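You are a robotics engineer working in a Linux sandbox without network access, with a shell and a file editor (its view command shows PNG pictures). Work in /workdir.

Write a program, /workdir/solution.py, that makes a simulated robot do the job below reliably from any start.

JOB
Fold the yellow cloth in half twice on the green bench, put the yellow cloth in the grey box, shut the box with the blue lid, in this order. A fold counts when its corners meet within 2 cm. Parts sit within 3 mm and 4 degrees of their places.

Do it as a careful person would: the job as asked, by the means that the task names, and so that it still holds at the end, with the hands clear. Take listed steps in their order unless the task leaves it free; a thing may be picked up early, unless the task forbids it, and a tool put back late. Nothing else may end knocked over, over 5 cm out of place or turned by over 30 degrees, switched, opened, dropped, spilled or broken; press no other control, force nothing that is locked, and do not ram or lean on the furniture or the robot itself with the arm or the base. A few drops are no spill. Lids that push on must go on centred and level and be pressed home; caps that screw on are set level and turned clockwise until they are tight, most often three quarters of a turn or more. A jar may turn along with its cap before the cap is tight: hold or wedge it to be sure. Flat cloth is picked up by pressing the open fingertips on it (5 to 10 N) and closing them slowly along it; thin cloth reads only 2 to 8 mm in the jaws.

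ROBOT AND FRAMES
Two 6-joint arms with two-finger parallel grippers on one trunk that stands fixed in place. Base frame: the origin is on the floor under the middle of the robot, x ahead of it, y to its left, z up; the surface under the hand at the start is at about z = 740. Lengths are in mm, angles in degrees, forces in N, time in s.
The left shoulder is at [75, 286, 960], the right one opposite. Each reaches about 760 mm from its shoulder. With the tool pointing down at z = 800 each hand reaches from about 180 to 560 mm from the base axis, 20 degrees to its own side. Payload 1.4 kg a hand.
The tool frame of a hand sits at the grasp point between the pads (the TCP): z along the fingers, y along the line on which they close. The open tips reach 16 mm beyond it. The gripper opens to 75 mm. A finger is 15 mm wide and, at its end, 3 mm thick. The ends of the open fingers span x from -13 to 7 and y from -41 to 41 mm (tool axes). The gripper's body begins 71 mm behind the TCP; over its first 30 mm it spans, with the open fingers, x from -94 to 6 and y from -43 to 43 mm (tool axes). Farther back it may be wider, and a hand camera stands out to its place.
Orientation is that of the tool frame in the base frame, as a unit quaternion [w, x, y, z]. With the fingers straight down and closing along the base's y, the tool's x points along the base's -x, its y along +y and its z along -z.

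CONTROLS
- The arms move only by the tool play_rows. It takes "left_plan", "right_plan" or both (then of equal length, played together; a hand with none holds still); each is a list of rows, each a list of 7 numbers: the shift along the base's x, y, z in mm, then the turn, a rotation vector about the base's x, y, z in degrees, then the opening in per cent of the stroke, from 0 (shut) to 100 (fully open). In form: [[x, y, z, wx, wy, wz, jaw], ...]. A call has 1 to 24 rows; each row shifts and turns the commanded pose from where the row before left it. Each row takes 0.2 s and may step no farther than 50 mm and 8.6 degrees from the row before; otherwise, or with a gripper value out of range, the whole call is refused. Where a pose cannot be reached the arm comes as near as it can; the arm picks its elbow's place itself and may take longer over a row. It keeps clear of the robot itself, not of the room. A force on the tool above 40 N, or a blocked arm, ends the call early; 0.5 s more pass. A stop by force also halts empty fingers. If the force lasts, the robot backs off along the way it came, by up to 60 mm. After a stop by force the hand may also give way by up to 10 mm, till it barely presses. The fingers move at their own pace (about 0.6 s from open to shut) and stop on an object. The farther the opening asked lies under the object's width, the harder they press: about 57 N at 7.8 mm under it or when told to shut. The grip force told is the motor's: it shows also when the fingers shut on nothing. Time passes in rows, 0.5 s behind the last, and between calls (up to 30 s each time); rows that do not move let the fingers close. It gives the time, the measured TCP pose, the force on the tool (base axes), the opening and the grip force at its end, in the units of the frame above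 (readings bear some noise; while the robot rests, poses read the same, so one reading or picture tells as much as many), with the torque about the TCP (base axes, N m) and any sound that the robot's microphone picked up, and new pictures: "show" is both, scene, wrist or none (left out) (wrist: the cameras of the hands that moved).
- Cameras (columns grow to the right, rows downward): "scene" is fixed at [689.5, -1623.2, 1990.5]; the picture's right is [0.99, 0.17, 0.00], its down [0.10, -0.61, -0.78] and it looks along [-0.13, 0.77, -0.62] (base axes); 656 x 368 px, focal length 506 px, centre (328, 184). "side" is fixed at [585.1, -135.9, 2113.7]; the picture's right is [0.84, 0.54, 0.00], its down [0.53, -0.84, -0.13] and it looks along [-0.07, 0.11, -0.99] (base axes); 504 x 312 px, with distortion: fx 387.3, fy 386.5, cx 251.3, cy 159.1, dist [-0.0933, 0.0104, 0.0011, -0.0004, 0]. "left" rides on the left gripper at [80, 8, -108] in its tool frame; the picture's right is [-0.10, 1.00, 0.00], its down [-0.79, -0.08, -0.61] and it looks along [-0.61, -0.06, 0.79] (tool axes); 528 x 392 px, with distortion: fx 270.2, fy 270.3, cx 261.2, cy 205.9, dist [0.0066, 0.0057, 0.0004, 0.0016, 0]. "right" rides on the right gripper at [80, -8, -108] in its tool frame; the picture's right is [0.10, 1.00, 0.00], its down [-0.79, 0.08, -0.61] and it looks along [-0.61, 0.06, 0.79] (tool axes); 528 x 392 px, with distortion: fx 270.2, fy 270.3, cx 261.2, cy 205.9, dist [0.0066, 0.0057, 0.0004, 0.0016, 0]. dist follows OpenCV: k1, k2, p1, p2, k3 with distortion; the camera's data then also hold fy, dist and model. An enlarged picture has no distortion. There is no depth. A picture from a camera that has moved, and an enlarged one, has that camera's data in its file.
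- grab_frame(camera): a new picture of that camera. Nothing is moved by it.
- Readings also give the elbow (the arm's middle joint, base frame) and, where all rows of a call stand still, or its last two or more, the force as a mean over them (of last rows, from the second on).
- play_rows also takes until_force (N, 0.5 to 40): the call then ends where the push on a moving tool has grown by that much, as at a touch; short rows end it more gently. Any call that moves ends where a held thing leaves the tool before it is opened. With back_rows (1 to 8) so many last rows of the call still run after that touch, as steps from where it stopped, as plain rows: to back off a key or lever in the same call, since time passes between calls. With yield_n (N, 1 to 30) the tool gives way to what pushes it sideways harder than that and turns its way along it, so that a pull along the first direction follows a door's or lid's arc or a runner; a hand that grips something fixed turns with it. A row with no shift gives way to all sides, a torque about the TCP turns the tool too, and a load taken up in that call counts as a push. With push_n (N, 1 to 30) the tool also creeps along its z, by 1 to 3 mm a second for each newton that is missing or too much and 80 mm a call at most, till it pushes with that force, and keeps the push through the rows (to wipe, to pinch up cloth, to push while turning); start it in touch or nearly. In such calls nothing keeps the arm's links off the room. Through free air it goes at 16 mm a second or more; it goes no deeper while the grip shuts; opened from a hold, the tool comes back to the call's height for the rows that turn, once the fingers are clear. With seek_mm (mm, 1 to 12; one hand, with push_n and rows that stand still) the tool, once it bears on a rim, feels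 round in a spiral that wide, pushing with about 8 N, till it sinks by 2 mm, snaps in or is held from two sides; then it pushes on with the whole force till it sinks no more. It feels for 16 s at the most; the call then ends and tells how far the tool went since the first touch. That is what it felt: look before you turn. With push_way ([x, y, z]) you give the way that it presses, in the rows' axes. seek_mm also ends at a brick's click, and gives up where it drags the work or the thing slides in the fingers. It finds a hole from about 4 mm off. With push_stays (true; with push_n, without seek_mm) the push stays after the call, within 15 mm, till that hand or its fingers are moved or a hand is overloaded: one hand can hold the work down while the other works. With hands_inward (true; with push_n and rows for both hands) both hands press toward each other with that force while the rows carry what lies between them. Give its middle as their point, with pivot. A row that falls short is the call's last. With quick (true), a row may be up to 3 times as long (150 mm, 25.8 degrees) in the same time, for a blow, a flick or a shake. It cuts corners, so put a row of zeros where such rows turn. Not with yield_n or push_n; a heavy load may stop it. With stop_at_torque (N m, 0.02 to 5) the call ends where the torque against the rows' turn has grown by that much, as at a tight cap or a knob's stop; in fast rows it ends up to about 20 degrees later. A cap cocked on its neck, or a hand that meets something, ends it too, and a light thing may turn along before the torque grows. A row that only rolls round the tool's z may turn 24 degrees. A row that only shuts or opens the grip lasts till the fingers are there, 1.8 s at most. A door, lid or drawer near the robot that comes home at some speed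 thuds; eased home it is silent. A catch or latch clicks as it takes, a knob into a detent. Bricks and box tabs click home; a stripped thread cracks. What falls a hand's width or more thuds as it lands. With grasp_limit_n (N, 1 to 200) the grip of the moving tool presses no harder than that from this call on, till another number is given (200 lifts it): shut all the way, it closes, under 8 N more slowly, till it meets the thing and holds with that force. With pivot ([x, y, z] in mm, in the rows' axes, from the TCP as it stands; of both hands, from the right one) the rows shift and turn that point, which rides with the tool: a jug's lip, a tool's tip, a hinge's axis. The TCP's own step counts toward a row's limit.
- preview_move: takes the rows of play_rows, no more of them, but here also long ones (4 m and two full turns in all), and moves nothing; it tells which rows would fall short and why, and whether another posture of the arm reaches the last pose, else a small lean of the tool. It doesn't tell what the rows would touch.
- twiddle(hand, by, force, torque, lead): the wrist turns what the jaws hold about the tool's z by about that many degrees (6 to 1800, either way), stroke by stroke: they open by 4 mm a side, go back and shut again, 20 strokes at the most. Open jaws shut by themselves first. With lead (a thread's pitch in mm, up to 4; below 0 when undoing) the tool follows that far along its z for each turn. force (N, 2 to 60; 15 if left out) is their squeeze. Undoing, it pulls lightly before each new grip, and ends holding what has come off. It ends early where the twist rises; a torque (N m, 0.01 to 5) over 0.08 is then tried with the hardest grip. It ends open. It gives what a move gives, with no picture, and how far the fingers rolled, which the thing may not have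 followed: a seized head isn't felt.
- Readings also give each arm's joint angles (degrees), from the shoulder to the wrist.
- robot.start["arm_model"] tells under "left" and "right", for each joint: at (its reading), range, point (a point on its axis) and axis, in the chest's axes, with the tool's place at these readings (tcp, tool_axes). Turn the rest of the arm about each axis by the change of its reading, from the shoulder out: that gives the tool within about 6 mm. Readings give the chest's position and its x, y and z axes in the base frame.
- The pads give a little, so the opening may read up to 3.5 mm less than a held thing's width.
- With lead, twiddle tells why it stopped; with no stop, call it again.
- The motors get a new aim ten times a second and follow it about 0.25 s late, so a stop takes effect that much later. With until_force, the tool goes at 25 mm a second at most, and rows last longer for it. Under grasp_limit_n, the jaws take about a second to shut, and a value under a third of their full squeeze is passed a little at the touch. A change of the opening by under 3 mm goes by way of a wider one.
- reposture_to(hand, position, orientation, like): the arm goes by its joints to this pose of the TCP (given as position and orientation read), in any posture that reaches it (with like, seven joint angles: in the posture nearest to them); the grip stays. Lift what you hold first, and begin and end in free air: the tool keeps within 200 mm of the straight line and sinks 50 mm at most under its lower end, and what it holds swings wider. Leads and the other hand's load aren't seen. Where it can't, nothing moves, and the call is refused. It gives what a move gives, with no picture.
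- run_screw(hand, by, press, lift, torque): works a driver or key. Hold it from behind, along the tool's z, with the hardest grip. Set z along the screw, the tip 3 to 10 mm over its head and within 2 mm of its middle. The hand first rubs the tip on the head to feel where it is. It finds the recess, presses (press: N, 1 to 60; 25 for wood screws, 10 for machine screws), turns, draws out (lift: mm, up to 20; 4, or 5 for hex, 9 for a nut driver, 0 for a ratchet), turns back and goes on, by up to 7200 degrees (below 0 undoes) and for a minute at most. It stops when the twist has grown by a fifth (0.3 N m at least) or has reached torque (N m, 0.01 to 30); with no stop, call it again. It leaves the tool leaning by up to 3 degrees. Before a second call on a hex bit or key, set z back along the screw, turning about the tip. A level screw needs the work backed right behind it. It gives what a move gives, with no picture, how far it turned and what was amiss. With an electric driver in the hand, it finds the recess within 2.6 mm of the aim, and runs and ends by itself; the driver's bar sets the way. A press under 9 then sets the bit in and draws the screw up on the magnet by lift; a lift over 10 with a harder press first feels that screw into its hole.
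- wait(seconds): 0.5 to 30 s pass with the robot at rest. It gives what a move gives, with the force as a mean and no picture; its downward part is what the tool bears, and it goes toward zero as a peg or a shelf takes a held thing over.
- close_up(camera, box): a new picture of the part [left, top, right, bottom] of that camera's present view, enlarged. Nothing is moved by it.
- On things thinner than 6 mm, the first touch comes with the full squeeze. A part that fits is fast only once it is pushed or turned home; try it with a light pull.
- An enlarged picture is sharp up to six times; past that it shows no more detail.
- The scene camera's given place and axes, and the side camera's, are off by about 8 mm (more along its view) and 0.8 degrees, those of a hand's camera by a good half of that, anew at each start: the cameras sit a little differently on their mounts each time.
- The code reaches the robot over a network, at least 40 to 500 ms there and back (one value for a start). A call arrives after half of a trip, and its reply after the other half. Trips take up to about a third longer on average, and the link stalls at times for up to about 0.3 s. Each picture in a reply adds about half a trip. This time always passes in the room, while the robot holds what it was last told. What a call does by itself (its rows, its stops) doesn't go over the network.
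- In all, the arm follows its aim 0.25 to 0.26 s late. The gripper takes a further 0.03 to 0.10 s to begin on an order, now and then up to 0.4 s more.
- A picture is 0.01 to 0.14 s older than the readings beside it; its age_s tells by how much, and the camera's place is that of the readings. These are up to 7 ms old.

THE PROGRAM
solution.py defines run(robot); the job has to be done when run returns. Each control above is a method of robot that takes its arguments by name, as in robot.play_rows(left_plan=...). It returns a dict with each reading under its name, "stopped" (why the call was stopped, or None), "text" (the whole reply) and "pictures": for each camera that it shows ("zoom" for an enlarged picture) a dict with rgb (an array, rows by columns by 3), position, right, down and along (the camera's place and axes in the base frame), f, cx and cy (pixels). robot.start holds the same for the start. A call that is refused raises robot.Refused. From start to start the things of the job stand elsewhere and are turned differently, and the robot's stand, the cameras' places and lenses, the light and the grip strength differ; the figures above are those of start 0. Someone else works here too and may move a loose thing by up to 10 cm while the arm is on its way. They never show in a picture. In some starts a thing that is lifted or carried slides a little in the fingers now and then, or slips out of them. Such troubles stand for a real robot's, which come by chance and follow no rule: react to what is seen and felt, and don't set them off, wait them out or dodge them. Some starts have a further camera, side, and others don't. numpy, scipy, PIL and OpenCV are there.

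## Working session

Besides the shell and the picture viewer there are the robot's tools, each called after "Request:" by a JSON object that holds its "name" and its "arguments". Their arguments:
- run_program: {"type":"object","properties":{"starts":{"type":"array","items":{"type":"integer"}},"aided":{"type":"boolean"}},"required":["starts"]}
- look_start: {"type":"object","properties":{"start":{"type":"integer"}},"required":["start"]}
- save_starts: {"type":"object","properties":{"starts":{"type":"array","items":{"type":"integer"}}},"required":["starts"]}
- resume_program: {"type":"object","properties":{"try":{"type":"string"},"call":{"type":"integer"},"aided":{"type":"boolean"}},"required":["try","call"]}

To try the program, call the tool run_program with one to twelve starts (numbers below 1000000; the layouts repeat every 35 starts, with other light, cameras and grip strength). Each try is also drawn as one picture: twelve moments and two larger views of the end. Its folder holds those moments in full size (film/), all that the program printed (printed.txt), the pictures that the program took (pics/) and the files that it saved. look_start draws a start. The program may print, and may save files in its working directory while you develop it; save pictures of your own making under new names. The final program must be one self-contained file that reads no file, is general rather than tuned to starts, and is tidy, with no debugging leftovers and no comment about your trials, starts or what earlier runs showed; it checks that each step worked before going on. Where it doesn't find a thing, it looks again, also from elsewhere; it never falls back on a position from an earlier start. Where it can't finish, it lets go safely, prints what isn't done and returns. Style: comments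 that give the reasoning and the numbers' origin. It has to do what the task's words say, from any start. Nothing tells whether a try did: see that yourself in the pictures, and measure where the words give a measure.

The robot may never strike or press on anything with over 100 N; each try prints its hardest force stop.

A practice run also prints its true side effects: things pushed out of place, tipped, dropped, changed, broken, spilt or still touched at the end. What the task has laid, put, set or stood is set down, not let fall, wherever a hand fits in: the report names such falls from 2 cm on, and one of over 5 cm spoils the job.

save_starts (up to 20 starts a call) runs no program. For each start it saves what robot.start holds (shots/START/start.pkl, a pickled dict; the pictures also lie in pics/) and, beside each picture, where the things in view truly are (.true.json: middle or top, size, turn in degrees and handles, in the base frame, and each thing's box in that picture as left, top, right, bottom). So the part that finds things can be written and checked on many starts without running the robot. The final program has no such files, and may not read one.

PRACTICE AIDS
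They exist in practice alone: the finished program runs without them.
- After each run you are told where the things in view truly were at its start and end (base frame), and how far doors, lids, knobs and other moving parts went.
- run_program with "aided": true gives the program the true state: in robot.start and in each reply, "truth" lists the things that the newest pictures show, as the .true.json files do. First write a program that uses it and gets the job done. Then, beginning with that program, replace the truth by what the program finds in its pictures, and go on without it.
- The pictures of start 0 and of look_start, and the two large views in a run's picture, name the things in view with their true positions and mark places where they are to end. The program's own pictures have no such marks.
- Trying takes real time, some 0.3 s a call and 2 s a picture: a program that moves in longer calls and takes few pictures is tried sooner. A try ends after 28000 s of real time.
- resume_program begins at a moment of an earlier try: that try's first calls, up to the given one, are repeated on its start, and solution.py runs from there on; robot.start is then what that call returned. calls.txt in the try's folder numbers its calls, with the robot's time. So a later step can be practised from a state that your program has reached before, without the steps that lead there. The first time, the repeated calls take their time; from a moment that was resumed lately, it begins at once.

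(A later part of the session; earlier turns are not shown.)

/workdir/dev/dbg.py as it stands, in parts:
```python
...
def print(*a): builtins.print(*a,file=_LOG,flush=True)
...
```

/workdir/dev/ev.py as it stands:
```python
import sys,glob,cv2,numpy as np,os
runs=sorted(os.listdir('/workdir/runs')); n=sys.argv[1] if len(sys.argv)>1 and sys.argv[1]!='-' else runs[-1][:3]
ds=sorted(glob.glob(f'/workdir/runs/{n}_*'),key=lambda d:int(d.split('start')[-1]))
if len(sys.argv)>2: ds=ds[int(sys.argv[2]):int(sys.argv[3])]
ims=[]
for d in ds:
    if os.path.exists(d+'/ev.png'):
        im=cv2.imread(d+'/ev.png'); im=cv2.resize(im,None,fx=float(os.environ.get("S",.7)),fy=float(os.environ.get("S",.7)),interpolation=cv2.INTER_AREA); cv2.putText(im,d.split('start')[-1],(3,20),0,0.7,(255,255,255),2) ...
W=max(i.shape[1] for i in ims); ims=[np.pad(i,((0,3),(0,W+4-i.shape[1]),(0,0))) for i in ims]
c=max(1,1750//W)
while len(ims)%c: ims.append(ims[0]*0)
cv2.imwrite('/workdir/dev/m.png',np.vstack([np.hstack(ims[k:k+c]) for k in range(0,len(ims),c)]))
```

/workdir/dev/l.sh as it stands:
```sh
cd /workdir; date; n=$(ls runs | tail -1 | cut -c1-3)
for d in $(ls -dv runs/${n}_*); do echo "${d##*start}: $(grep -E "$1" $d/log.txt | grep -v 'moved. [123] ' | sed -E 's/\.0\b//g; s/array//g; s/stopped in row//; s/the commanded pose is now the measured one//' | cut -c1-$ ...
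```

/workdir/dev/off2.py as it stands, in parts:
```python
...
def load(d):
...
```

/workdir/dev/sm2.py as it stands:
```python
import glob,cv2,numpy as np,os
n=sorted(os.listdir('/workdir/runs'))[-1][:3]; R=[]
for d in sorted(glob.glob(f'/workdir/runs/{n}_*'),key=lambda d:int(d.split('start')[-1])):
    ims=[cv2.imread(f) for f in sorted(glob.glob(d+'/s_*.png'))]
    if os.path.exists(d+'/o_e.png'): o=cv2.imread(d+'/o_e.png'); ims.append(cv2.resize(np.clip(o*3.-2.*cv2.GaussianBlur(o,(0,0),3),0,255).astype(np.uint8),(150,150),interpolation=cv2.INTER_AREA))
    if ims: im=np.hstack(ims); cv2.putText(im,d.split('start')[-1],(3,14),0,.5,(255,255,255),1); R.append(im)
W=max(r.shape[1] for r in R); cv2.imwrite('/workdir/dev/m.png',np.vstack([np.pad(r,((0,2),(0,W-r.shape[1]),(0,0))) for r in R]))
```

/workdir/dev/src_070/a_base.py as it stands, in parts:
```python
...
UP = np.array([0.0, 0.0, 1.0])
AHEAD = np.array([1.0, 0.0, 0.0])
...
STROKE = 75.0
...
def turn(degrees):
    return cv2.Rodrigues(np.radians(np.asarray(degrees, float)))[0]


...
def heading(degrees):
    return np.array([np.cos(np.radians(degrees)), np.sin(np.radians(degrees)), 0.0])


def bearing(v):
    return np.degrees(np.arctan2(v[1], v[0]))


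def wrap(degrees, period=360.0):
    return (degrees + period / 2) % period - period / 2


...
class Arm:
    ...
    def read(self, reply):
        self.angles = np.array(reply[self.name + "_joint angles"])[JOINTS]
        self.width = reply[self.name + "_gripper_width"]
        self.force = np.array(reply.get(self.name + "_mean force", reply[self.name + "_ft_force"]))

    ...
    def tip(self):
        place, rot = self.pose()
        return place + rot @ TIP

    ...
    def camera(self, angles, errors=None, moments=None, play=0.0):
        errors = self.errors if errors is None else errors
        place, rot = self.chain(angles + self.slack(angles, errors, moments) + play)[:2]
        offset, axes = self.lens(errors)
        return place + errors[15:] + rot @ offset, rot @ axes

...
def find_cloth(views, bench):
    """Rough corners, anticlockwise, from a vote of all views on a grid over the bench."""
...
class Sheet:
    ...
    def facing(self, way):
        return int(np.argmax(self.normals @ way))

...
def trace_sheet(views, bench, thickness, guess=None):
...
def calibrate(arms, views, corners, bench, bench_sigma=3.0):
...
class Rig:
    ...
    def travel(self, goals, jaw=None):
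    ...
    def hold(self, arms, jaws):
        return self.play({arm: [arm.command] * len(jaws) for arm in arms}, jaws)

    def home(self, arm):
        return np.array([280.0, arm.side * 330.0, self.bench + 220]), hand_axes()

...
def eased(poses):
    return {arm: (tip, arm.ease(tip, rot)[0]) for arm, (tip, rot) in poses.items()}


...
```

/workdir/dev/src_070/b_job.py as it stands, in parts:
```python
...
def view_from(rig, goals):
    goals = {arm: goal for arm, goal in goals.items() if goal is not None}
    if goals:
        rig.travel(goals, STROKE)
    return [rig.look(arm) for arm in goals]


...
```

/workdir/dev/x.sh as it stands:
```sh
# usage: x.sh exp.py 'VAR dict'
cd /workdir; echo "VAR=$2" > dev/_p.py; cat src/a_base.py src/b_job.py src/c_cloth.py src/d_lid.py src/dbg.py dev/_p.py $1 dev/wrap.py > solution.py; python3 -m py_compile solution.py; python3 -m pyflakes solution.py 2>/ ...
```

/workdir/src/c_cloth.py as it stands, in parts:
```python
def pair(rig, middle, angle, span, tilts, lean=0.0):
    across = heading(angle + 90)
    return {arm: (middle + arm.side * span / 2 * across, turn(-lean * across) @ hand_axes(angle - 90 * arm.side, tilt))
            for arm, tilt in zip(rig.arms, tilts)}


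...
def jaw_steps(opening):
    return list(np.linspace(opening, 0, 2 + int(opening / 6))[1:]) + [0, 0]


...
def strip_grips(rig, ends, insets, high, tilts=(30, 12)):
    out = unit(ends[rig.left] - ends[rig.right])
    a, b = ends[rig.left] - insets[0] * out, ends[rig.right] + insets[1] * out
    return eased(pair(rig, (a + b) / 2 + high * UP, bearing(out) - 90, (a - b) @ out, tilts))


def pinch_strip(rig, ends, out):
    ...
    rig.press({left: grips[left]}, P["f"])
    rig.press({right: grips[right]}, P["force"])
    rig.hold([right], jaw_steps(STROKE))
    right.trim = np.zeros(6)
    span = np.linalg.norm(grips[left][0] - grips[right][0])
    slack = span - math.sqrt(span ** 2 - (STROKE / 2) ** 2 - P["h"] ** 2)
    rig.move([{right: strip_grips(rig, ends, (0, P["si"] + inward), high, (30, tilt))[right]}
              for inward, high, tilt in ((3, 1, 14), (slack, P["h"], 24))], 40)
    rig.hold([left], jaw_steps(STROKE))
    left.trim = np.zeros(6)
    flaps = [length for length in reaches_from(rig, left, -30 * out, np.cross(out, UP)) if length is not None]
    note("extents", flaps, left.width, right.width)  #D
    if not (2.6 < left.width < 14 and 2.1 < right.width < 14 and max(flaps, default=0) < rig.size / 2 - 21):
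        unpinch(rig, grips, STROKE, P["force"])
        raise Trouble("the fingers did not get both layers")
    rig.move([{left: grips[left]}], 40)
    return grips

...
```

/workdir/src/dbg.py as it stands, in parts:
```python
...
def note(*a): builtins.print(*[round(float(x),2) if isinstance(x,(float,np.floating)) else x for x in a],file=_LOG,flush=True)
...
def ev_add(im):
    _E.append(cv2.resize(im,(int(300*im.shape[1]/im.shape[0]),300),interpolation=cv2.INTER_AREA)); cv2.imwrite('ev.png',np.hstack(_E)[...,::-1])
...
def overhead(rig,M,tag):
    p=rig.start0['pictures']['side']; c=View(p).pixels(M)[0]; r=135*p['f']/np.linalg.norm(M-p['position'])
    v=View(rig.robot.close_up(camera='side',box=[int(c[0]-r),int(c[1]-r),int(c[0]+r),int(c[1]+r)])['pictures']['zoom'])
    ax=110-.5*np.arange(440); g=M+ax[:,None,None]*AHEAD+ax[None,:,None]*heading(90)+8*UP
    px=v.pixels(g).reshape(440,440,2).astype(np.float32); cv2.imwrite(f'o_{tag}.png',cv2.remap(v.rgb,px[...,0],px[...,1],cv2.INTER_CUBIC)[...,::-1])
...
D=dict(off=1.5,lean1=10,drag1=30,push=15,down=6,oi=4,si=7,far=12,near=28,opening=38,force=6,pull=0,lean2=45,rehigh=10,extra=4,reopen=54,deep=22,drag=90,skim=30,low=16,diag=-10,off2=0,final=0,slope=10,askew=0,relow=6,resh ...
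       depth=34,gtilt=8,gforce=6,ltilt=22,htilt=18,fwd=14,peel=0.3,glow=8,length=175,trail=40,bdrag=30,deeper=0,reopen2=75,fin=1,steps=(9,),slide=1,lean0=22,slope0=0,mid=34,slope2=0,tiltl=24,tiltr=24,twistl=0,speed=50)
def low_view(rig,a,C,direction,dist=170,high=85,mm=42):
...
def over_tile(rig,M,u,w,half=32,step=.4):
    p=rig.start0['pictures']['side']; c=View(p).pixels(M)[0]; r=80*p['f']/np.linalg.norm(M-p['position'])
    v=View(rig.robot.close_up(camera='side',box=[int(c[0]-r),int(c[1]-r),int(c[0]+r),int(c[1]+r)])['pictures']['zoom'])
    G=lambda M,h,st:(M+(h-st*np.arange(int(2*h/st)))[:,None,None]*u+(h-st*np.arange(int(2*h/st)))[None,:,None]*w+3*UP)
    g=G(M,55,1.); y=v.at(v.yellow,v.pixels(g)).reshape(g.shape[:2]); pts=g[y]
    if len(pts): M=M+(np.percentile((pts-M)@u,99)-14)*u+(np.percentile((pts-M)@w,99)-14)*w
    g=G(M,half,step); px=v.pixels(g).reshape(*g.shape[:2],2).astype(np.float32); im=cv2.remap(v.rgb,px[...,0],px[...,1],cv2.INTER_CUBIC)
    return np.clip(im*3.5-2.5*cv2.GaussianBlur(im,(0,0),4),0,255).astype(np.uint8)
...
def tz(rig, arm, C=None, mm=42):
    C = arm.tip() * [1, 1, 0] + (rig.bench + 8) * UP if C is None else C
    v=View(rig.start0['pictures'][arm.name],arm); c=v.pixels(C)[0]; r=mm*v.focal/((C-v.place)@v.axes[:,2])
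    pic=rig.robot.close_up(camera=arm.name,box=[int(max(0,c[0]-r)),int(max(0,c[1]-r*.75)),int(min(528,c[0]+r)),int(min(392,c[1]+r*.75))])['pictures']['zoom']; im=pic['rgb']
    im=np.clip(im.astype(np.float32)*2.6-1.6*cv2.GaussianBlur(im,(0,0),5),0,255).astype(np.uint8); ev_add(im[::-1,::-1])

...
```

```bash
cd /workdir && W=110 bash dev/l.sh 'TROUBLE|^extents|^again|SKIP'; python3 dev/sm2.py
```

```text
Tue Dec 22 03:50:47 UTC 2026
0: again l [-0.6 -1.  -0. ] [-0.  -0.1 -0.1] [0, 0, 0, 0, -0.1, 0]|again r [-0.6  2.2 -0. ] [-0.5  1.1 -0. ] [0.2, 0, 0, 0, 0, 0.1]|extents [117, 118] 4 2.8|
1: again l [ 0.3 -0.5  0. ] [-0.  -0.1 -0.1] [0, 0, 0, 0, -0.1, 0]|again r [2.2 1.6 0. ] [ 0.7 -0.2  0.8] [-0.1, 0, -0.3, 0, -0.1, 0]|extents [115, 114] 3.5 3.1|
2: again l [1.1 0.5 0. ] [0. 0. 0.] [0, 0, 0, 0, 0, 0]|again r [0.8 0.2 0. ] [0.3 0.2 0.2] [0, 0.1, -0.2, 0.1, 0, 0]|extents [121, 121] 2.9 3.1|
3: again l [ 0.4 -1.1 -0. ] [-0. -1. -0.] [0.2, 0, 0, -0.1, 0.1, 0]|again r [0.3 0.  0. ] [0. 0. 0.] [0, 0, 0, 0, 0, 0]|extents [120, 113] 4 2.9|
4: again l [-1.5 -1.5  0. ] [-0.6 -0.1  0.2] [0, 0, 0, 0.1, 0, 0.2]|again r [-0.2 -0.   0. ] [-0.2  0.5  0. ] [0.1, 0, 0, 0, 0, 0]|extents [118, 111] 4.8 3.1|
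7: again l [ 0.3  0.1 -0. ] [0. 0. 0.] [0, 0, 0, 0, 0, 0]|again r [-0.6 -0.5  0. ] [-0.2  0.7 -0. ] [0.1, 0, 0, 0, 0, 0.1]|extents [131] 11.3 3.2|TROUBLE fold the fingers did not get both layers|
8: again l [ 13.5 -10.6  -0. ] [ 1.1 -0.5  1.7] [0, 0, -0.6, 0, 0, 0]|again r [0.9 1.4 0. ] [0.2 0.2 1. ] [0, -0.1, -0.2, 0, -0.1, 0]|extents [114, 117] 4.4 3.5|
9: again l [-0.8 -1.3  0. ] [-0.6 -0.5  0.2] [0.1, 0, 0, 0.1, 0, 0.1]|again r [0.5 0.2 0. ] [ 0.2  0.1 -0.2] [0, 0, 0, -0.1, 0, 0]|extents [120, 133] 4 2.9|TROUBLE fold the fingers did not get both layers|
10: again l [1.1 1.1 0. ] [-0.   0.8  0.2] [-0.1, -0.1, 0.1, 0, 0, -0.1]|again r [ 0.6 -0.6  0. ] [ 0.2  0.1 -0.2] [0, 0, 0, -0.1, 0, 0]|extents [119, 114] 5.2 4.7|
12: again l [ 0.1 -0.1  0. ] [0. 0. 0.] [0, 0, 0, 0, 0, 0]|again r [-1.  -0.1  0. ] [ 0.   0.6 -0.5] [0.1, 0.1, 0, 0, 0, 0]|extents [118, 112] 4.2 2.8|
13: again l [-3.5  3.   0. ] [-0.8  0.6 -1. ] [0, 0, 0.4, 0.1, 0, -0.1]|again r [0.4 1.  0. ] [-0.1  0.3 -0.3] [0, 0, 0, -0.1, -0.1, 0.1]|extents [119, 117] 6.2 4.1|
14: again l [-0.7  0.1  0. ] [-0.6 -0.8 -0.1] [0.2, 0, 0.1, 0.1, 0, 0]|again r [ 0.2 -0.5  0. ] [0. 0. 0.] [0, 0, 0, 0, 0, 0]|extents [119, 113] 6.4 2.9|SKIP {'diag': -35}|SKIP {'toes2': (-12, -12)}|SKIP {'twist': -10}|
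```

View /workdir/dev/m.png

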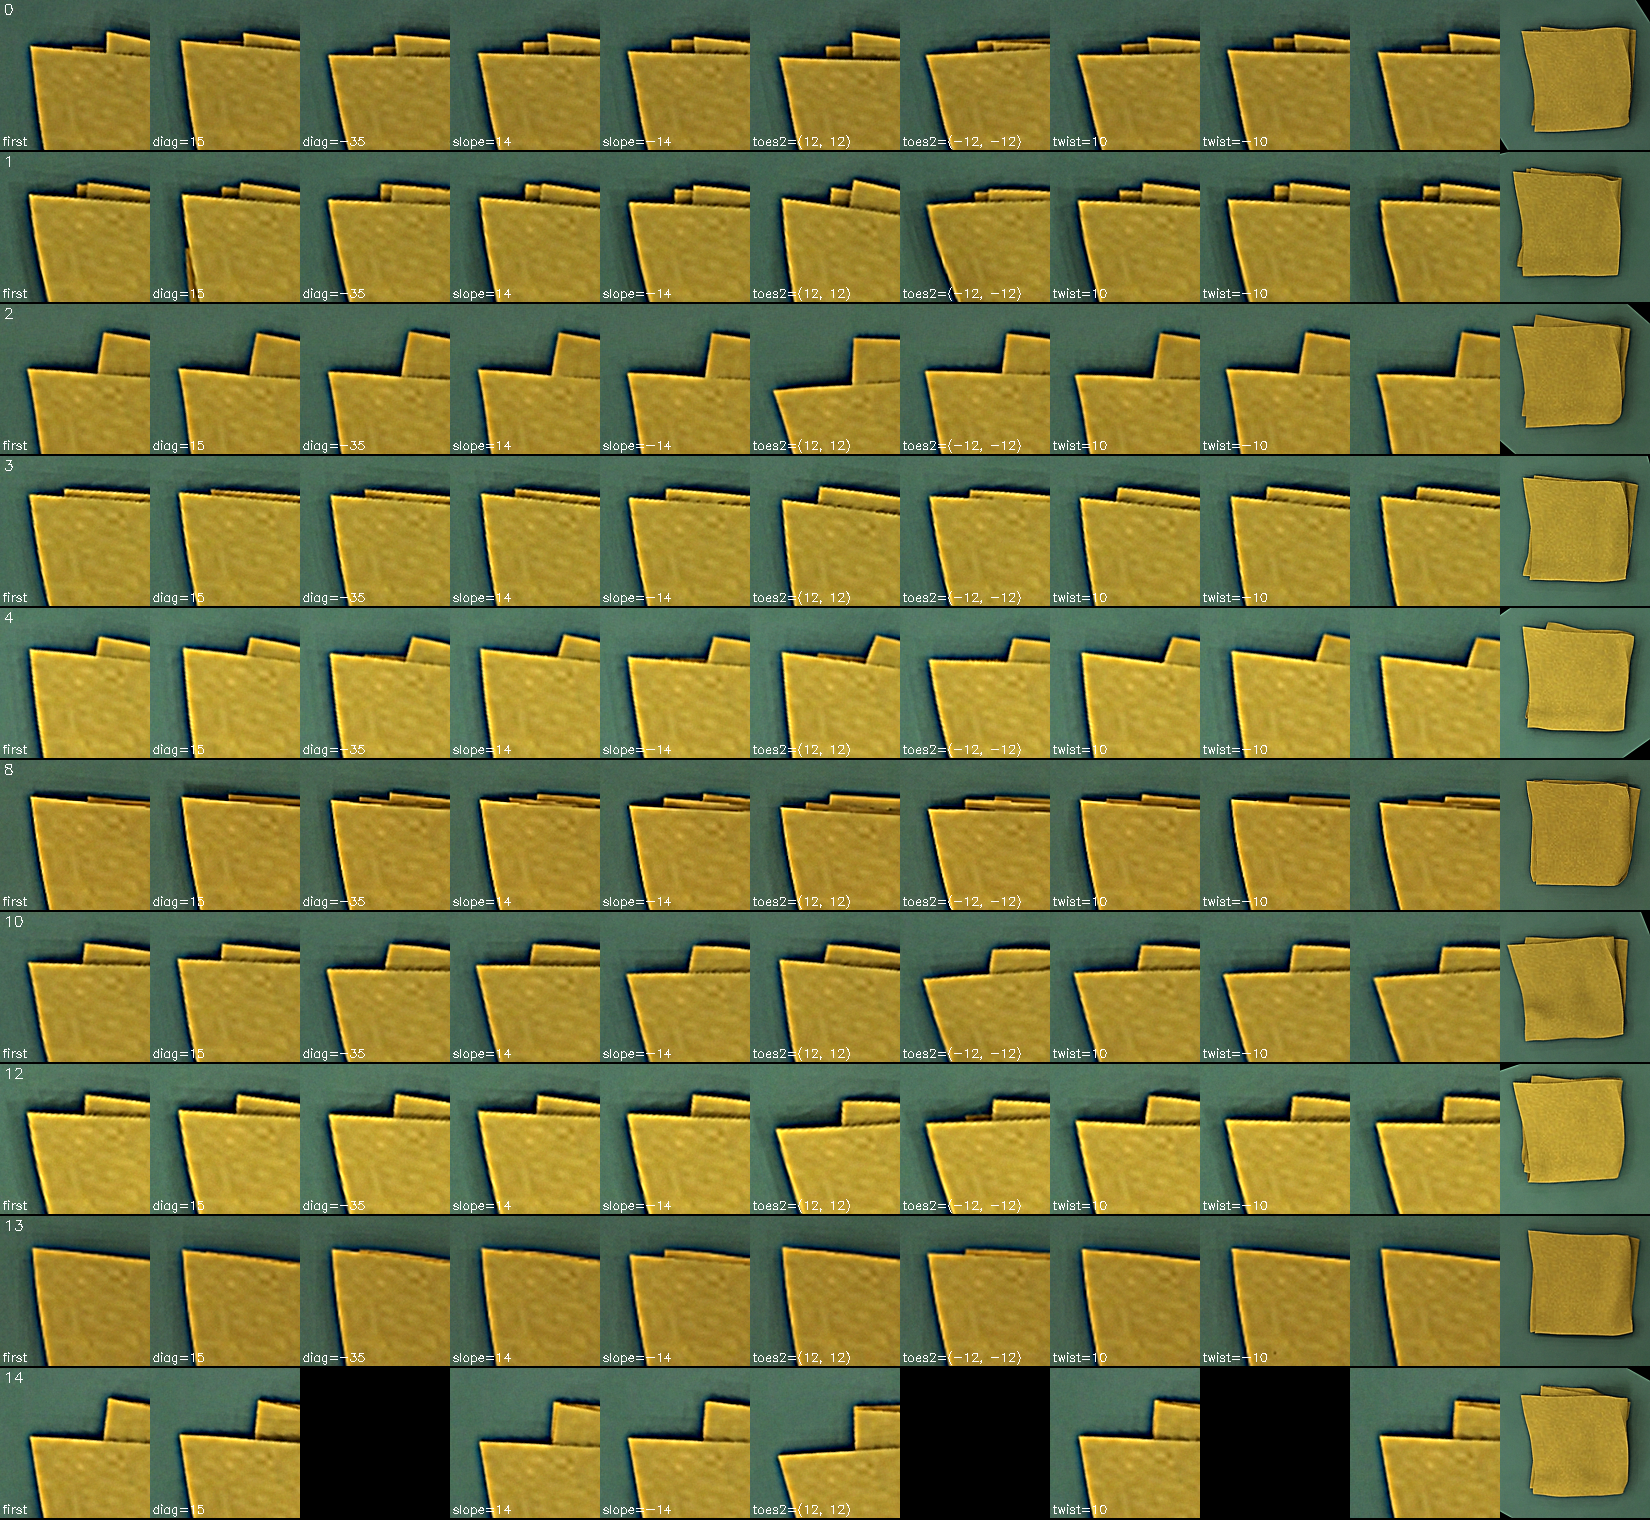

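```bash
cd /workdir && python3 - <<'E'
s=open('src/b_job.py').read()
s=s.replace('''        rig.travel(goals, STROKE)
    return''','''        rig.travel(goals, STROKE)
        rig.hold(list(goals), [STROKE])
    return''')
open('src/b_job.py','w').write(s)
s=open('src/c_cloth.py').read()
s=s.replace('''    return eased(pair(rig, (a + b) / 2 + high * UP, bearing(out) - 90, (a - b) @ out, tilts))''','''    poses = pair(rig, (a + b) / 2 + high * UP + P["along"] * np.cross(out, UP), bearing(out) - 90 + P["skew"], (a - b) @ out, tilts)
    return eased({arm: (tip, turn(UP * toe) @ rot) for (arm, (tip, rot)), toe in zip(poses.items(), P["ptoes"])})''')
s=s.replace('''    rig.hold([left], jaw_steps(STROKE))
    left.trim''','''    tz(rig, left, ends[left] + 8 * UP, 50)  #D
    rig.hold([left], jaw_steps(STROKE))
    tz(rig, left, left.tip() + 15 * out, 50); note("yaws", [round(wrap(bearing(grips[a][1][:, 1]) - bearing(out) - 90, 180), 1) for a in rig.arms], round(bearing(out)))  #D
    left.trim''')
open('src/c_cloth.py','w').write(s)
s=open('src/dbg.py').read()
s+='''
D.update(along=0,skew=0,ptoes=(0,0))
def ev_corner(rig,s):
    a=rig.left; X=AHEAD; Y=heading(90); C=max(s.corners,key=lambda p:p@(X+Y))-10*(X+Y)
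    rig.travel({rig.right:rig.home(rig.right),a:rig.home(a)})
    overhead(rig,s.middle,'e'); im=cv2.imread('o_e.png')[...,::-1]; ev_add(np.clip(im*3.-2.*cv2.GaussianBlur(im,(0,0),3),0,255).astype(np.uint8))
    im=over_tile(rig,C,X,Y,30,.2)
    for k in range(25,300,50):
        for j in range(25,300,50): im[k:k+3,j:j+3]=(255,0,0)
    ev_add(im)
    low_view(rig,a,C,-90); rig.travel({a:rig.home(a)})
'''
open('src/dbg.py','w').write(s)
E
cat > dev/e.py <<'E'
def let_go(rig): raise Done
D.update(only2=1,diag=0)
E
bash dev/x.sh dev/e.py "{**{n:dict(skew=4.5) for n in (0,2,7,10)},**{n:dict(skew=8,si=9) for n in (1,4,9,12)},**{n:dict(ptoes=(10,10),si=10,i=15) for n in (3,8,13,14)}}"
```

```text
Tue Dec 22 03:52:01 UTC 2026
```

Request:
{"name": "run_program", "arguments": {"starts": [0,1,2,3,4,7,8,9,10,12,13,14], "aided": true}}

```text
start 0: the program ran to its end; ended at 124 s after 71 calls; force stops 0; side effects: none; picture: runs/081_start0/film.png
truly, at the start (base frame, mm): yellow cloth middle [379.0, -26.0, 741.0]; green bench top [549.0, 0.0, 740.0], turned -90.0 degrees; box top [400.0, -320.0, 744.0], turned -90.0 degrees; blue lid middle [392.0, 344.0, 758.0], turned -119.0 degrees; grey box middle [400.0, -320.0, 762.0], turned -90.0 degrees
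truly, at the end (base frame, mm): yellow cloth middle [405.0, -2.0, 744.0]; green bench top [549.0, 0.0, 740.0], turned -90.0 degrees; box top [400.0, -320.0, 744.0], turned -90.0 degrees; blue lid middle [392.0, 344.0, 758.0], turned -119.0 degrees; grey box middle [400.0, -320.0, 762.0], turned -90.0 degrees
fold: the fingers did not get both layers

start 1: the program ran to its end; ended at 103 s after 72 calls; force stops 1, the hardest at 40 N; side effects: none; picture: runs/081_start1/film.png
truly, at the start (base frame, mm): yellow cloth middle [479.0, -72.0, 741.0]; green bench top [599.0, -50.0, 740.0], turned -90.0 degrees; box top [450.0, -370.0, 744.0], turned -90.0 degrees; blue lid middle [436.0, 246.0, 758.0], turned 1.0 degrees; grey box middle [450.0, -370.0, 762.0], turned -90.0 degrees
truly, at the end (base frame, mm): yellow cloth middle [410.0, -56.0, 745.0]; green bench top [599.0, -50.0, 740.0], turned -90.0 degrees; box top [450.0, -370.0, 744.0], turned -90.0 degrees; blue lid middle [436.0, 246.0, 758.0], turned 1.0 degrees; grey box middle [450.0, -370.0, 762.0], turned -90.0 degrees
fold: the fingers did not get both layers

start 2: the program ran to its end; ended at 133 s after 87 calls; force stops 0; side effects: none; picture: runs/081_start2/film.png
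truly, at the start (base frame, mm): yellow cloth middle [447.0, -26.0, 741.0]; green bench top [549.0, -50.0, 740.0], turned -90.0 degrees; box top [400.0, -370.0, 744.0], turned -90.0 degrees; blue lid middle [412.0, 326.0, 758.0], turned -103.0 degrees; grey box middle [400.0, -370.0, 762.0], turned -90.0 degrees
truly, at the end (base frame, mm): yellow cloth middle [450.0, -17.0, 746.0]; green bench top [549.0, -50.0, 740.0], turned -90.0 degrees; box top [400.0, -370.0, 744.0], turned -90.0 degrees; blue lid middle [412.0, 326.0, 758.0], turned -103.0 degrees; grey box middle [400.0, -370.0, 762.0], turned -90.0 degrees

start 3: the program ran to its end; ended at 148 s after 88 calls; force stops 0; side effects: none; picture: runs/081_start3/film.png
truly, at the start (base frame, mm): yellow cloth middle [392.0, 21.0, 741.0]; green bench top [549.0, 0.0, 740.0], turned -90.0 degrees; box top [400.0, -320.0, 744.0], turned -90.0 degrees; blue lid middle [432.0, 356.0, 758.0], turned 54.0 degrees; grey box middle [400.0, -320.0, 762.0], turned -90.0 degrees
truly, at the end (base frame, mm): yellow cloth middle [450.0, 10.0, 750.0]; green bench top [549.0, 0.0, 740.0], turned -90.0 degrees; box top [400.0, -320.0, 744.0], turned -90.0 degrees; blue lid middle [432.0, 356.0, 758.0], turned 54.0 degrees; grey box middle [400.0, -320.0, 762.0], turned -90.0 degrees

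start 4: the program ran to its end; ended at 133 s after 87 calls; force stops 0; side effects: none; picture: runs/081_start4/film.png
truly, at the start (base frame, mm): yellow cloth middle [375.0, 2.0, 741.0]; green bench top [549.0, 0.0, 740.0], turned -90.0 degrees; box top [400.0, -320.0, 744.0], turned -90.0 degrees; blue lid middle [519.0, 420.0, 758.0], turned 106.0 degrees; grey box middle [400.0, -320.0, 762.0], turned -90.0 degrees
truly, at the end (base frame, mm): yellow cloth middle [452.0, 5.0, 745.0]; green bench top [549.0, 0.0, 740.0], turned -90.0 degrees; box top [400.0, -320.0, 744.0], turned -90.0 degrees; blue lid middle [519.0, 420.0, 758.0], turned 106.0 degrees; grey box middle [400.0, -320.0, 762.0], turned -90.0 degrees

start 7: the program ran to its end; ended at 179 s after 71 calls; force stops 0; side effects: none; picture: runs/081_start7/film.png
truly, at the start (base frame, mm): yellow cloth middle [515.0, -38.0, 741.0]; green bench top [649.0, -50.0, 740.0], turned -90.0 degrees; box top [500.0, -370.0, 744.0], turned -90.0 degrees; blue lid middle [479.0, 251.0, 758.0], turned -159.0 degrees; grey box middle [500.0, -370.0, 762.0], turned -90.0 degrees
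truly, at the end (base frame, mm): yellow cloth middle [488.0, -42.0, 743.0]; green bench top [649.0, -50.0, 740.0], turned -90.0 degrees; box top [500.0, -370.0, 744.0], turned -90.0 degrees; blue lid middle [479.0, 251.0, 758.0], turned -159.0 degrees; grey box middle [500.0, -370.0, 762.0], turned -90.0 degrees
fold: the fingers did not get both layers

start 8: the program ran to its end; ended at 106 s after 70 calls; force stops 0; side effects: none; picture: runs/081_start8/film.png
truly, at the start (base frame, mm): yellow cloth middle [514.0, -42.0, 741.0]; green bench top [649.0, -50.0, 740.0], turned -90.0 degrees; box top [500.0, -370.0, 744.0], turned -90.0 degrees; blue lid middle [570.0, 317.0, 758.0], turned 94.0 degrees; grey box middle [500.0, -370.0, 762.0], turned -90.0 degrees
truly, at the end (base frame, mm): yellow cloth middle [455.0, 16.0, 744.0]; green bench top [649.0, -50.0, 740.0], turned -90.0 degrees; box top [500.0, -370.0, 744.0], turned -90.0 degrees; blue lid middle [570.0, 317.0, 758.0], turned 94.0 degrees; grey box middle [500.0, -370.0, 762.0], turned -90.0 degrees
fold: the fingers did not get both layers

start 9: the program ran to its end; ended at 130 s after 69 calls; force stops 0; side effects: none; picture: runs/081_start9/film.png
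truly, at the start (base frame, mm): yellow cloth middle [396.0, -46.0, 741.0]; green bench top [549.0, 0.0, 740.0], turned -90.0 degrees; box top [400.0, -320.0, 744.0], turned -90.0 degrees; blue lid middle [459.0, 301.0, 758.0], turned -161.0 degrees; grey box middle [400.0, -320.0, 762.0], turned -90.0 degrees
truly, at the end (base frame, mm): yellow cloth middle [411.0, -7.0, 744.0]; green bench top [549.0, 0.0, 740.0], turned -90.0 degrees; box top [400.0, -320.0, 744.0], turned -90.0 degrees; blue lid middle [459.0, 301.0, 758.0], turned -161.0 degrees; grey box middle [400.0, -320.0, 762.0], turned -90.0 degrees
fold: the fingers did not get both layers

start 10: the program ran to its end; ended at 157 s after 86 calls; force stops 0; side effects: none; picture: runs/081_start10/film.png
truly, at the start (base frame, mm): yellow cloth middle [380.0, -56.0, 741.0]; green bench top [549.0, -50.0, 740.0], turned -90.0 degrees; box top [400.0, -370.0, 744.0], turned -90.0 degrees; blue lid middle [454.0, 301.0, 758.0], turned 178.0 degrees; grey box middle [400.0, -370.0, 762.0], turned -90.0 degrees
truly, at the end (base frame, mm): yellow cloth middle [449.0, -25.0, 744.0]; green bench top [549.0, -50.0, 740.0], turned -90.0 degrees; box top [400.0, -370.0, 744.0], turned -90.0 degrees; blue lid middle [454.0, 301.0, 758.0], turned 178.0 degrees; grey box middle [400.0, -370.0, 762.0], turned -90.0 degrees

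start 12: the program ran to its end; ended at 149 s after 85 calls; force stops 0; side effects: none; picture: runs/081_start12/film.png
truly, at the start (base frame, mm): yellow cloth middle [458.0, -19.0, 741.0]; green bench top [599.0, 0.0, 740.0], turned -90.0 degrees; box top [450.0, -320.0, 744.0], turned -90.0 degrees; blue lid middle [472.0, 371.0, 758.0], turned 111.0 degrees; grey box middle [450.0, -320.0, 762.0], turned -90.0 degrees
truly, at the end (base frame, mm): yellow cloth middle [455.0, 5.0, 746.0]; green bench top [599.0, 0.0, 740.0], turned -90.0 degrees; box top [450.0, -320.0, 744.0], turned -90.0 degrees; blue lid middle [472.0, 371.0, 758.0], turned 111.0 degrees; grey box middle [450.0, -320.0, 762.0], turned -90.0 degrees

start 13: the program ran to its end; ended at 156 s after 86 calls; force stops 0; side effects: none; picture: runs/081_start13/film.png
truly, at the start (base frame, mm): yellow cloth middle [426.0, -17.0, 741.0]; green bench top [599.0, 0.0, 740.0], turned -90.0 degrees; box top [450.0, -320.0, 744.0], turned -90.0 degrees; blue lid middle [504.0, 355.0, 758.0], turned 124.0 degrees; grey box middle [450.0, -320.0, 762.0], turned -90.0 degrees
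truly, at the end (base frame, mm): yellow cloth middle [436.0, 10.0, 744.0]; green bench top [599.0, 0.0, 740.0], turned -90.0 degrees; box top [450.0, -320.0, 744.0], turned -90.0 degrees; blue lid middle [504.0, 355.0, 758.0], turned 124.0 degrees; grey box middle [450.0, -320.0, 762.0], turned -90.0 degrees

start 14: the program ran to its end; ended at 129 s after 70 calls; force stops 0; side effects: none; picture: runs/081_start14/film.png
truly, at the start (base frame, mm): yellow cloth middle [416.0, -40.0, 741.0]; green bench top [549.0, -50.0, 740.0], turned -90.0 degrees; box top [400.0, -370.0, 744.0], turned -90.0 degrees; blue lid middle [440.0, 389.0, 758.0], turned -97.0 degrees; grey box middle [400.0, -370.0, 762.0], turned -90.0 degrees
truly, at the end (base frame, mm): yellow cloth middle [399.0, 8.0, 743.0]; green bench top [549.0, -50.0, 740.0], turned -90.0 degrees; box top [400.0, -370.0, 744.0], turned -90.0 degrees; blue lid middle [440.0, 389.0, 758.0], turned -97.0 degrees; grey box middle [400.0, -370.0, 762.0], turned -90.0 degrees
fold: the fingers did not get both layers
```

```bash
cd /workdir && W=110 bash dev/l.sh 'TROUBLE|^extents|^yaws|VAR'; S=.48 python3 dev/ev.py -
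```

```text
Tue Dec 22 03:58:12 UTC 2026
0: VAR {'skew': 4.5}|yaws [4.5, 4.5] 134|extents [138, 152] 0.3 2.1|TROUBLE fold the fingers did not get both layers|
1: VAR {'skew': 8, 'si': 9}|yaws [8, 2] 135|extents [109, 155] 12.8 3.3|TROUBLE fold the fingers did not get both layers|
2: VAR {'skew': 4.5}|yaws [4.5, 4.5] 136|extents [116, 122] 3.7 7.1|
3: VAR {'ptoes': (10, 10), 'si': 10, 'i': 15}|yaws [10, 10] 135|extents [117, 120] 6.1 2.9|
4: VAR {'skew': 8, 'si': 9}|yaws [8, 8] 136|extents [106, 119] 6.6 3.5|
7: VAR {'skew': 4.5}|yaws [4.5, -1.4] 133|extents [146, 154] 43.7 2.1|TROUBLE fold the fingers did not get both layers|
8: VAR {'ptoes': (10, 10), 'si': 10, 'i': 15}|yaws [10, 4] 139|extents [110, 131] 12.7 2|TROUBLE fold the fingers did not get both layers|
9: VAR {'skew': 8, 'si': 9}|yaws [8, 8] 135|extents [104, 134] 3.8 3.4|TROUBLE fold the fingers did not get both layers|
10: VAR {'skew': 4.5}|yaws [4.5, 4.5] 135|extents [117, 113] 3.9 3.2|
12: VAR {'skew': 8, 'si': 9}|yaws [8, 8] 134|extents [102, 125] 5.7 4.9|
13: VAR {'ptoes': (10, 10), 'si': 10, 'i': 15}|yaws [10, 10] 135|extents [120, 108] 4.4 2.4|
14: VAR {'ptoes': (10, 10), 'si': 10, 'i': 15}|yaws [10, 10] 134|extents [121, 131] 4.7 0|TROUBLE fold the fingers did not get both layers|
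```

View /workdir/dev/m.png

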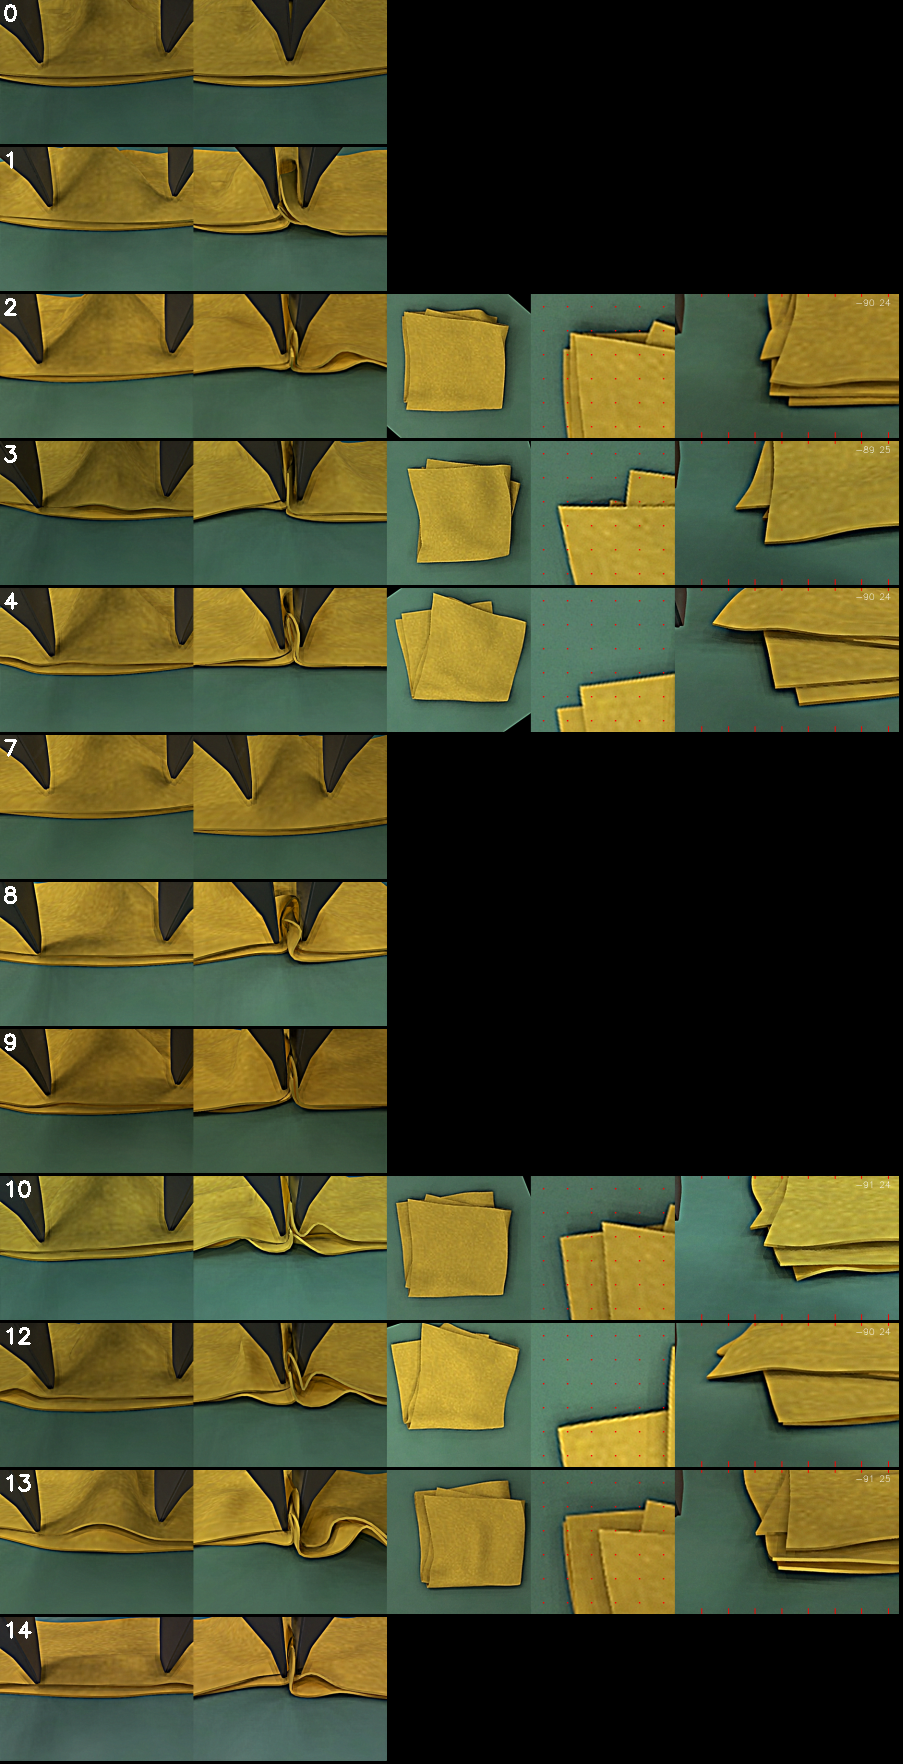

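```bash
cd /workdir && cat > dev/t_bow.py <<'E'
exec(open('/workdir/dev/off2.py').read().split("if __name__")[0])
from multiprocessing import Pool
def one(d):
    arms,views,T=load(d); S=views[:10]; sheet,ok=calibrate(arms,S,find_cloth(S,740),740.)
    k0=sheet.facing(AHEAD); out=[]
    for k in range(4):
        k=(k+k0)%4; out.append([sheet.bows[k]@np.sin(np.pi*t*(1+np.arange(5))) for t in(.125,.25,.375,.5,.625,.75,.875)])
    V=views[16:18]
    for v in V: v.place,v.axes=v.arm.camera(v.angles)
    s=trace_sheet(V,sheet.middle[2],10.); k=s.facing(heading(135))
    ang=[wrap(bearing(s.edges[(k+j)%4])-bearing(s.edges[k])-90*j) for j in range(4)]
    b=[[s.bows[(k+j)%4]@np.sin(np.pi*t*(1+np.arange(5))) for t in(.25,.5,.75)] for j in (0,2)]
    return d,np.round(out).astype(int).tolist(),np.round(s.lengths[(k+np.arange(4))%4]),np.round(ang,1),np.round(b).astype(int).tolist()
with Pool(4) as p:
    for r in p.map(one,sorted(glob.glob('runs/080_*'))): print(*r)
E
python3 dev/t_bow.py; nproc
```

```text
runs/080_start0 [[-1, -1, 4, 8, 6, 2, 1], [-5, -8, -8, -5, -5, -6, -4], [-5, -11, -11, -9, -9, -8, -4], [-2, -1, 2, 6, 5, 2, 0]] [299. 147. 300. 149.] [ 0.  -2.1 -0.5 -1.8] [[-8, -1, -4], [2, 2, 4]]
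runs/080_start1 [[-1, -1, 4, 8, 6, 2, 1], [-5, -8, -7, -5, -5, -5, -3], [-5, -11, -11, -9, -9, -8, -4], [-2, -1, 2, 6, 5, 2, 0]] [303. 145. 300. 152.] [ 0.  -3.1 -1.3 -4. ] [[-8, 1, -4], [2, 1, 5]]
runs/080_start10 [[-1, -1, 4, 8, 6, 2, 1], [-5, -8, -8, -5, -5, -5, -4], [-5, -11, -11, -9, -9, -8, -4], [-2, -1, 2, 6, 5, 2, 0]] [302. 145. 302. 152.] [ 0.  -3.2 -1.4 -2.9] [[-7, 1, -3], [2, 1, 4]]
runs/080_start12 [[-1, -1, 4, 8, 6, 2, 1], [-5, -8, -8, -5, -5, -5, -4], [-5, -11, -11, -9, -9, -8, -4], [-2, -1, 3, 6, 5, 2, 0]] [301. 144. 302. 151.] [ 0.  -3.3 -1.3 -2.7] [[-8, 0, -4], [3, 2, 5]]
runs/080_start13 [[-1, -1, 4, 8, 6, 2, 1], [-5, -8, -7, -5, -5, -5, -3], [-5, -11, -11, -9, -9, -8, -4], [-2, -1, 2, 6, 5, 2, 0]] [304. 147. 300. 154.] [ 0.  -2.6 -1.3 -4. ] [[-5, 4, -2], [-1, -3, 0]]
runs/080_start14 [[-1, 0, 4, 8, 6, 2, 1], [-5, -8, -8, -5, -5, -6, -4], [-6, -11, -11, -9, -9, -8, -4], [-1, -1, 2, 6, 5, 2, 0]] [305. 145. 301. 153.] [ 0.  -2.8 -1.5 -3.9] [[-8, 0, -4], [2, 2, 4]]
runs/080_start2 [[-1, -1, 4, 8, 6, 2, 1], [-5, -8, -7, -5, -5, -5, -4], [-5, -11, -11, -9, -9, -8, -4], [-2, -1, 2, 6, 5, 2, 0]] [302. 145. 302. 153.] [ 0.  -2.8 -1.4 -2.4] [[-8, -3, -5], [1, 1, 1]]
runs/080_start3 [[-1, -1, 4, 8, 6, 2, 1], [-5, -8, -7, -5, -5, -5, -3], [-5, -11, -11, -9, -9, -8, -4], [-2, -1, 2, 6, 5, 2, 0]] [302. 147. 299. 153.] [ 0.  -2.9 -1.  -4. ] [[-8, 2, -4], [0, -1, 4]]
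runs/080_start4 [[-1, 0, 4, 8, 6, 2, 1], [-5, -8, -7, -5, -5, -5, -3], [-5, -11, -11, -9, -9, -8, -4], [-2, -1, 2, 6, 5, 2, 0]] [300. 145. 300. 154.] [ 0.  -3.1 -1.8 -3.1] [[-8, -2, -5], [2, 1, 3]]
runs/080_start7 [[-1, -1, 4, 8, 6, 2, 1], [-5, -8, -8, -5, -5, -6, -4], [-5, -11, -11, -9, -9, -8, -4], [-2, -1, 2, 6, 5, 2, 0]] [302. 146. 300. 146.] [ 0.  -2.  -0.1 -2.8] [[-8, -2, -4], [2, 3, 4]]
runs/080_start8 [[-1, -1, 3, 8, 6, 2, 1], [-5, -8, -7, -5, -5, -5, -3], [-5, -11, -11, -9, -9, -8, -4], [-2, -1, 3, 6, 5, 2, 0]] [293. 155. 294. 161.] [ 0.  -3.6 -1.  -3.1] [[-4, 5, -2], [-1, -6, -3]]
runs/080_start9 [[-1, -1, 4, 8, 6, 2, 1], [-5, -8, -7, -5, -5, -5, -3], [-5, -11, -11, -8, -9, -8, -4], [-2, -1, 2, 6, 5, 2, 0]] [301. 148. 302. 148.] [ 0.  -2.9 -0.1 -2.3] [[-8, 0, -5], [1, 2, 5]]
2
```

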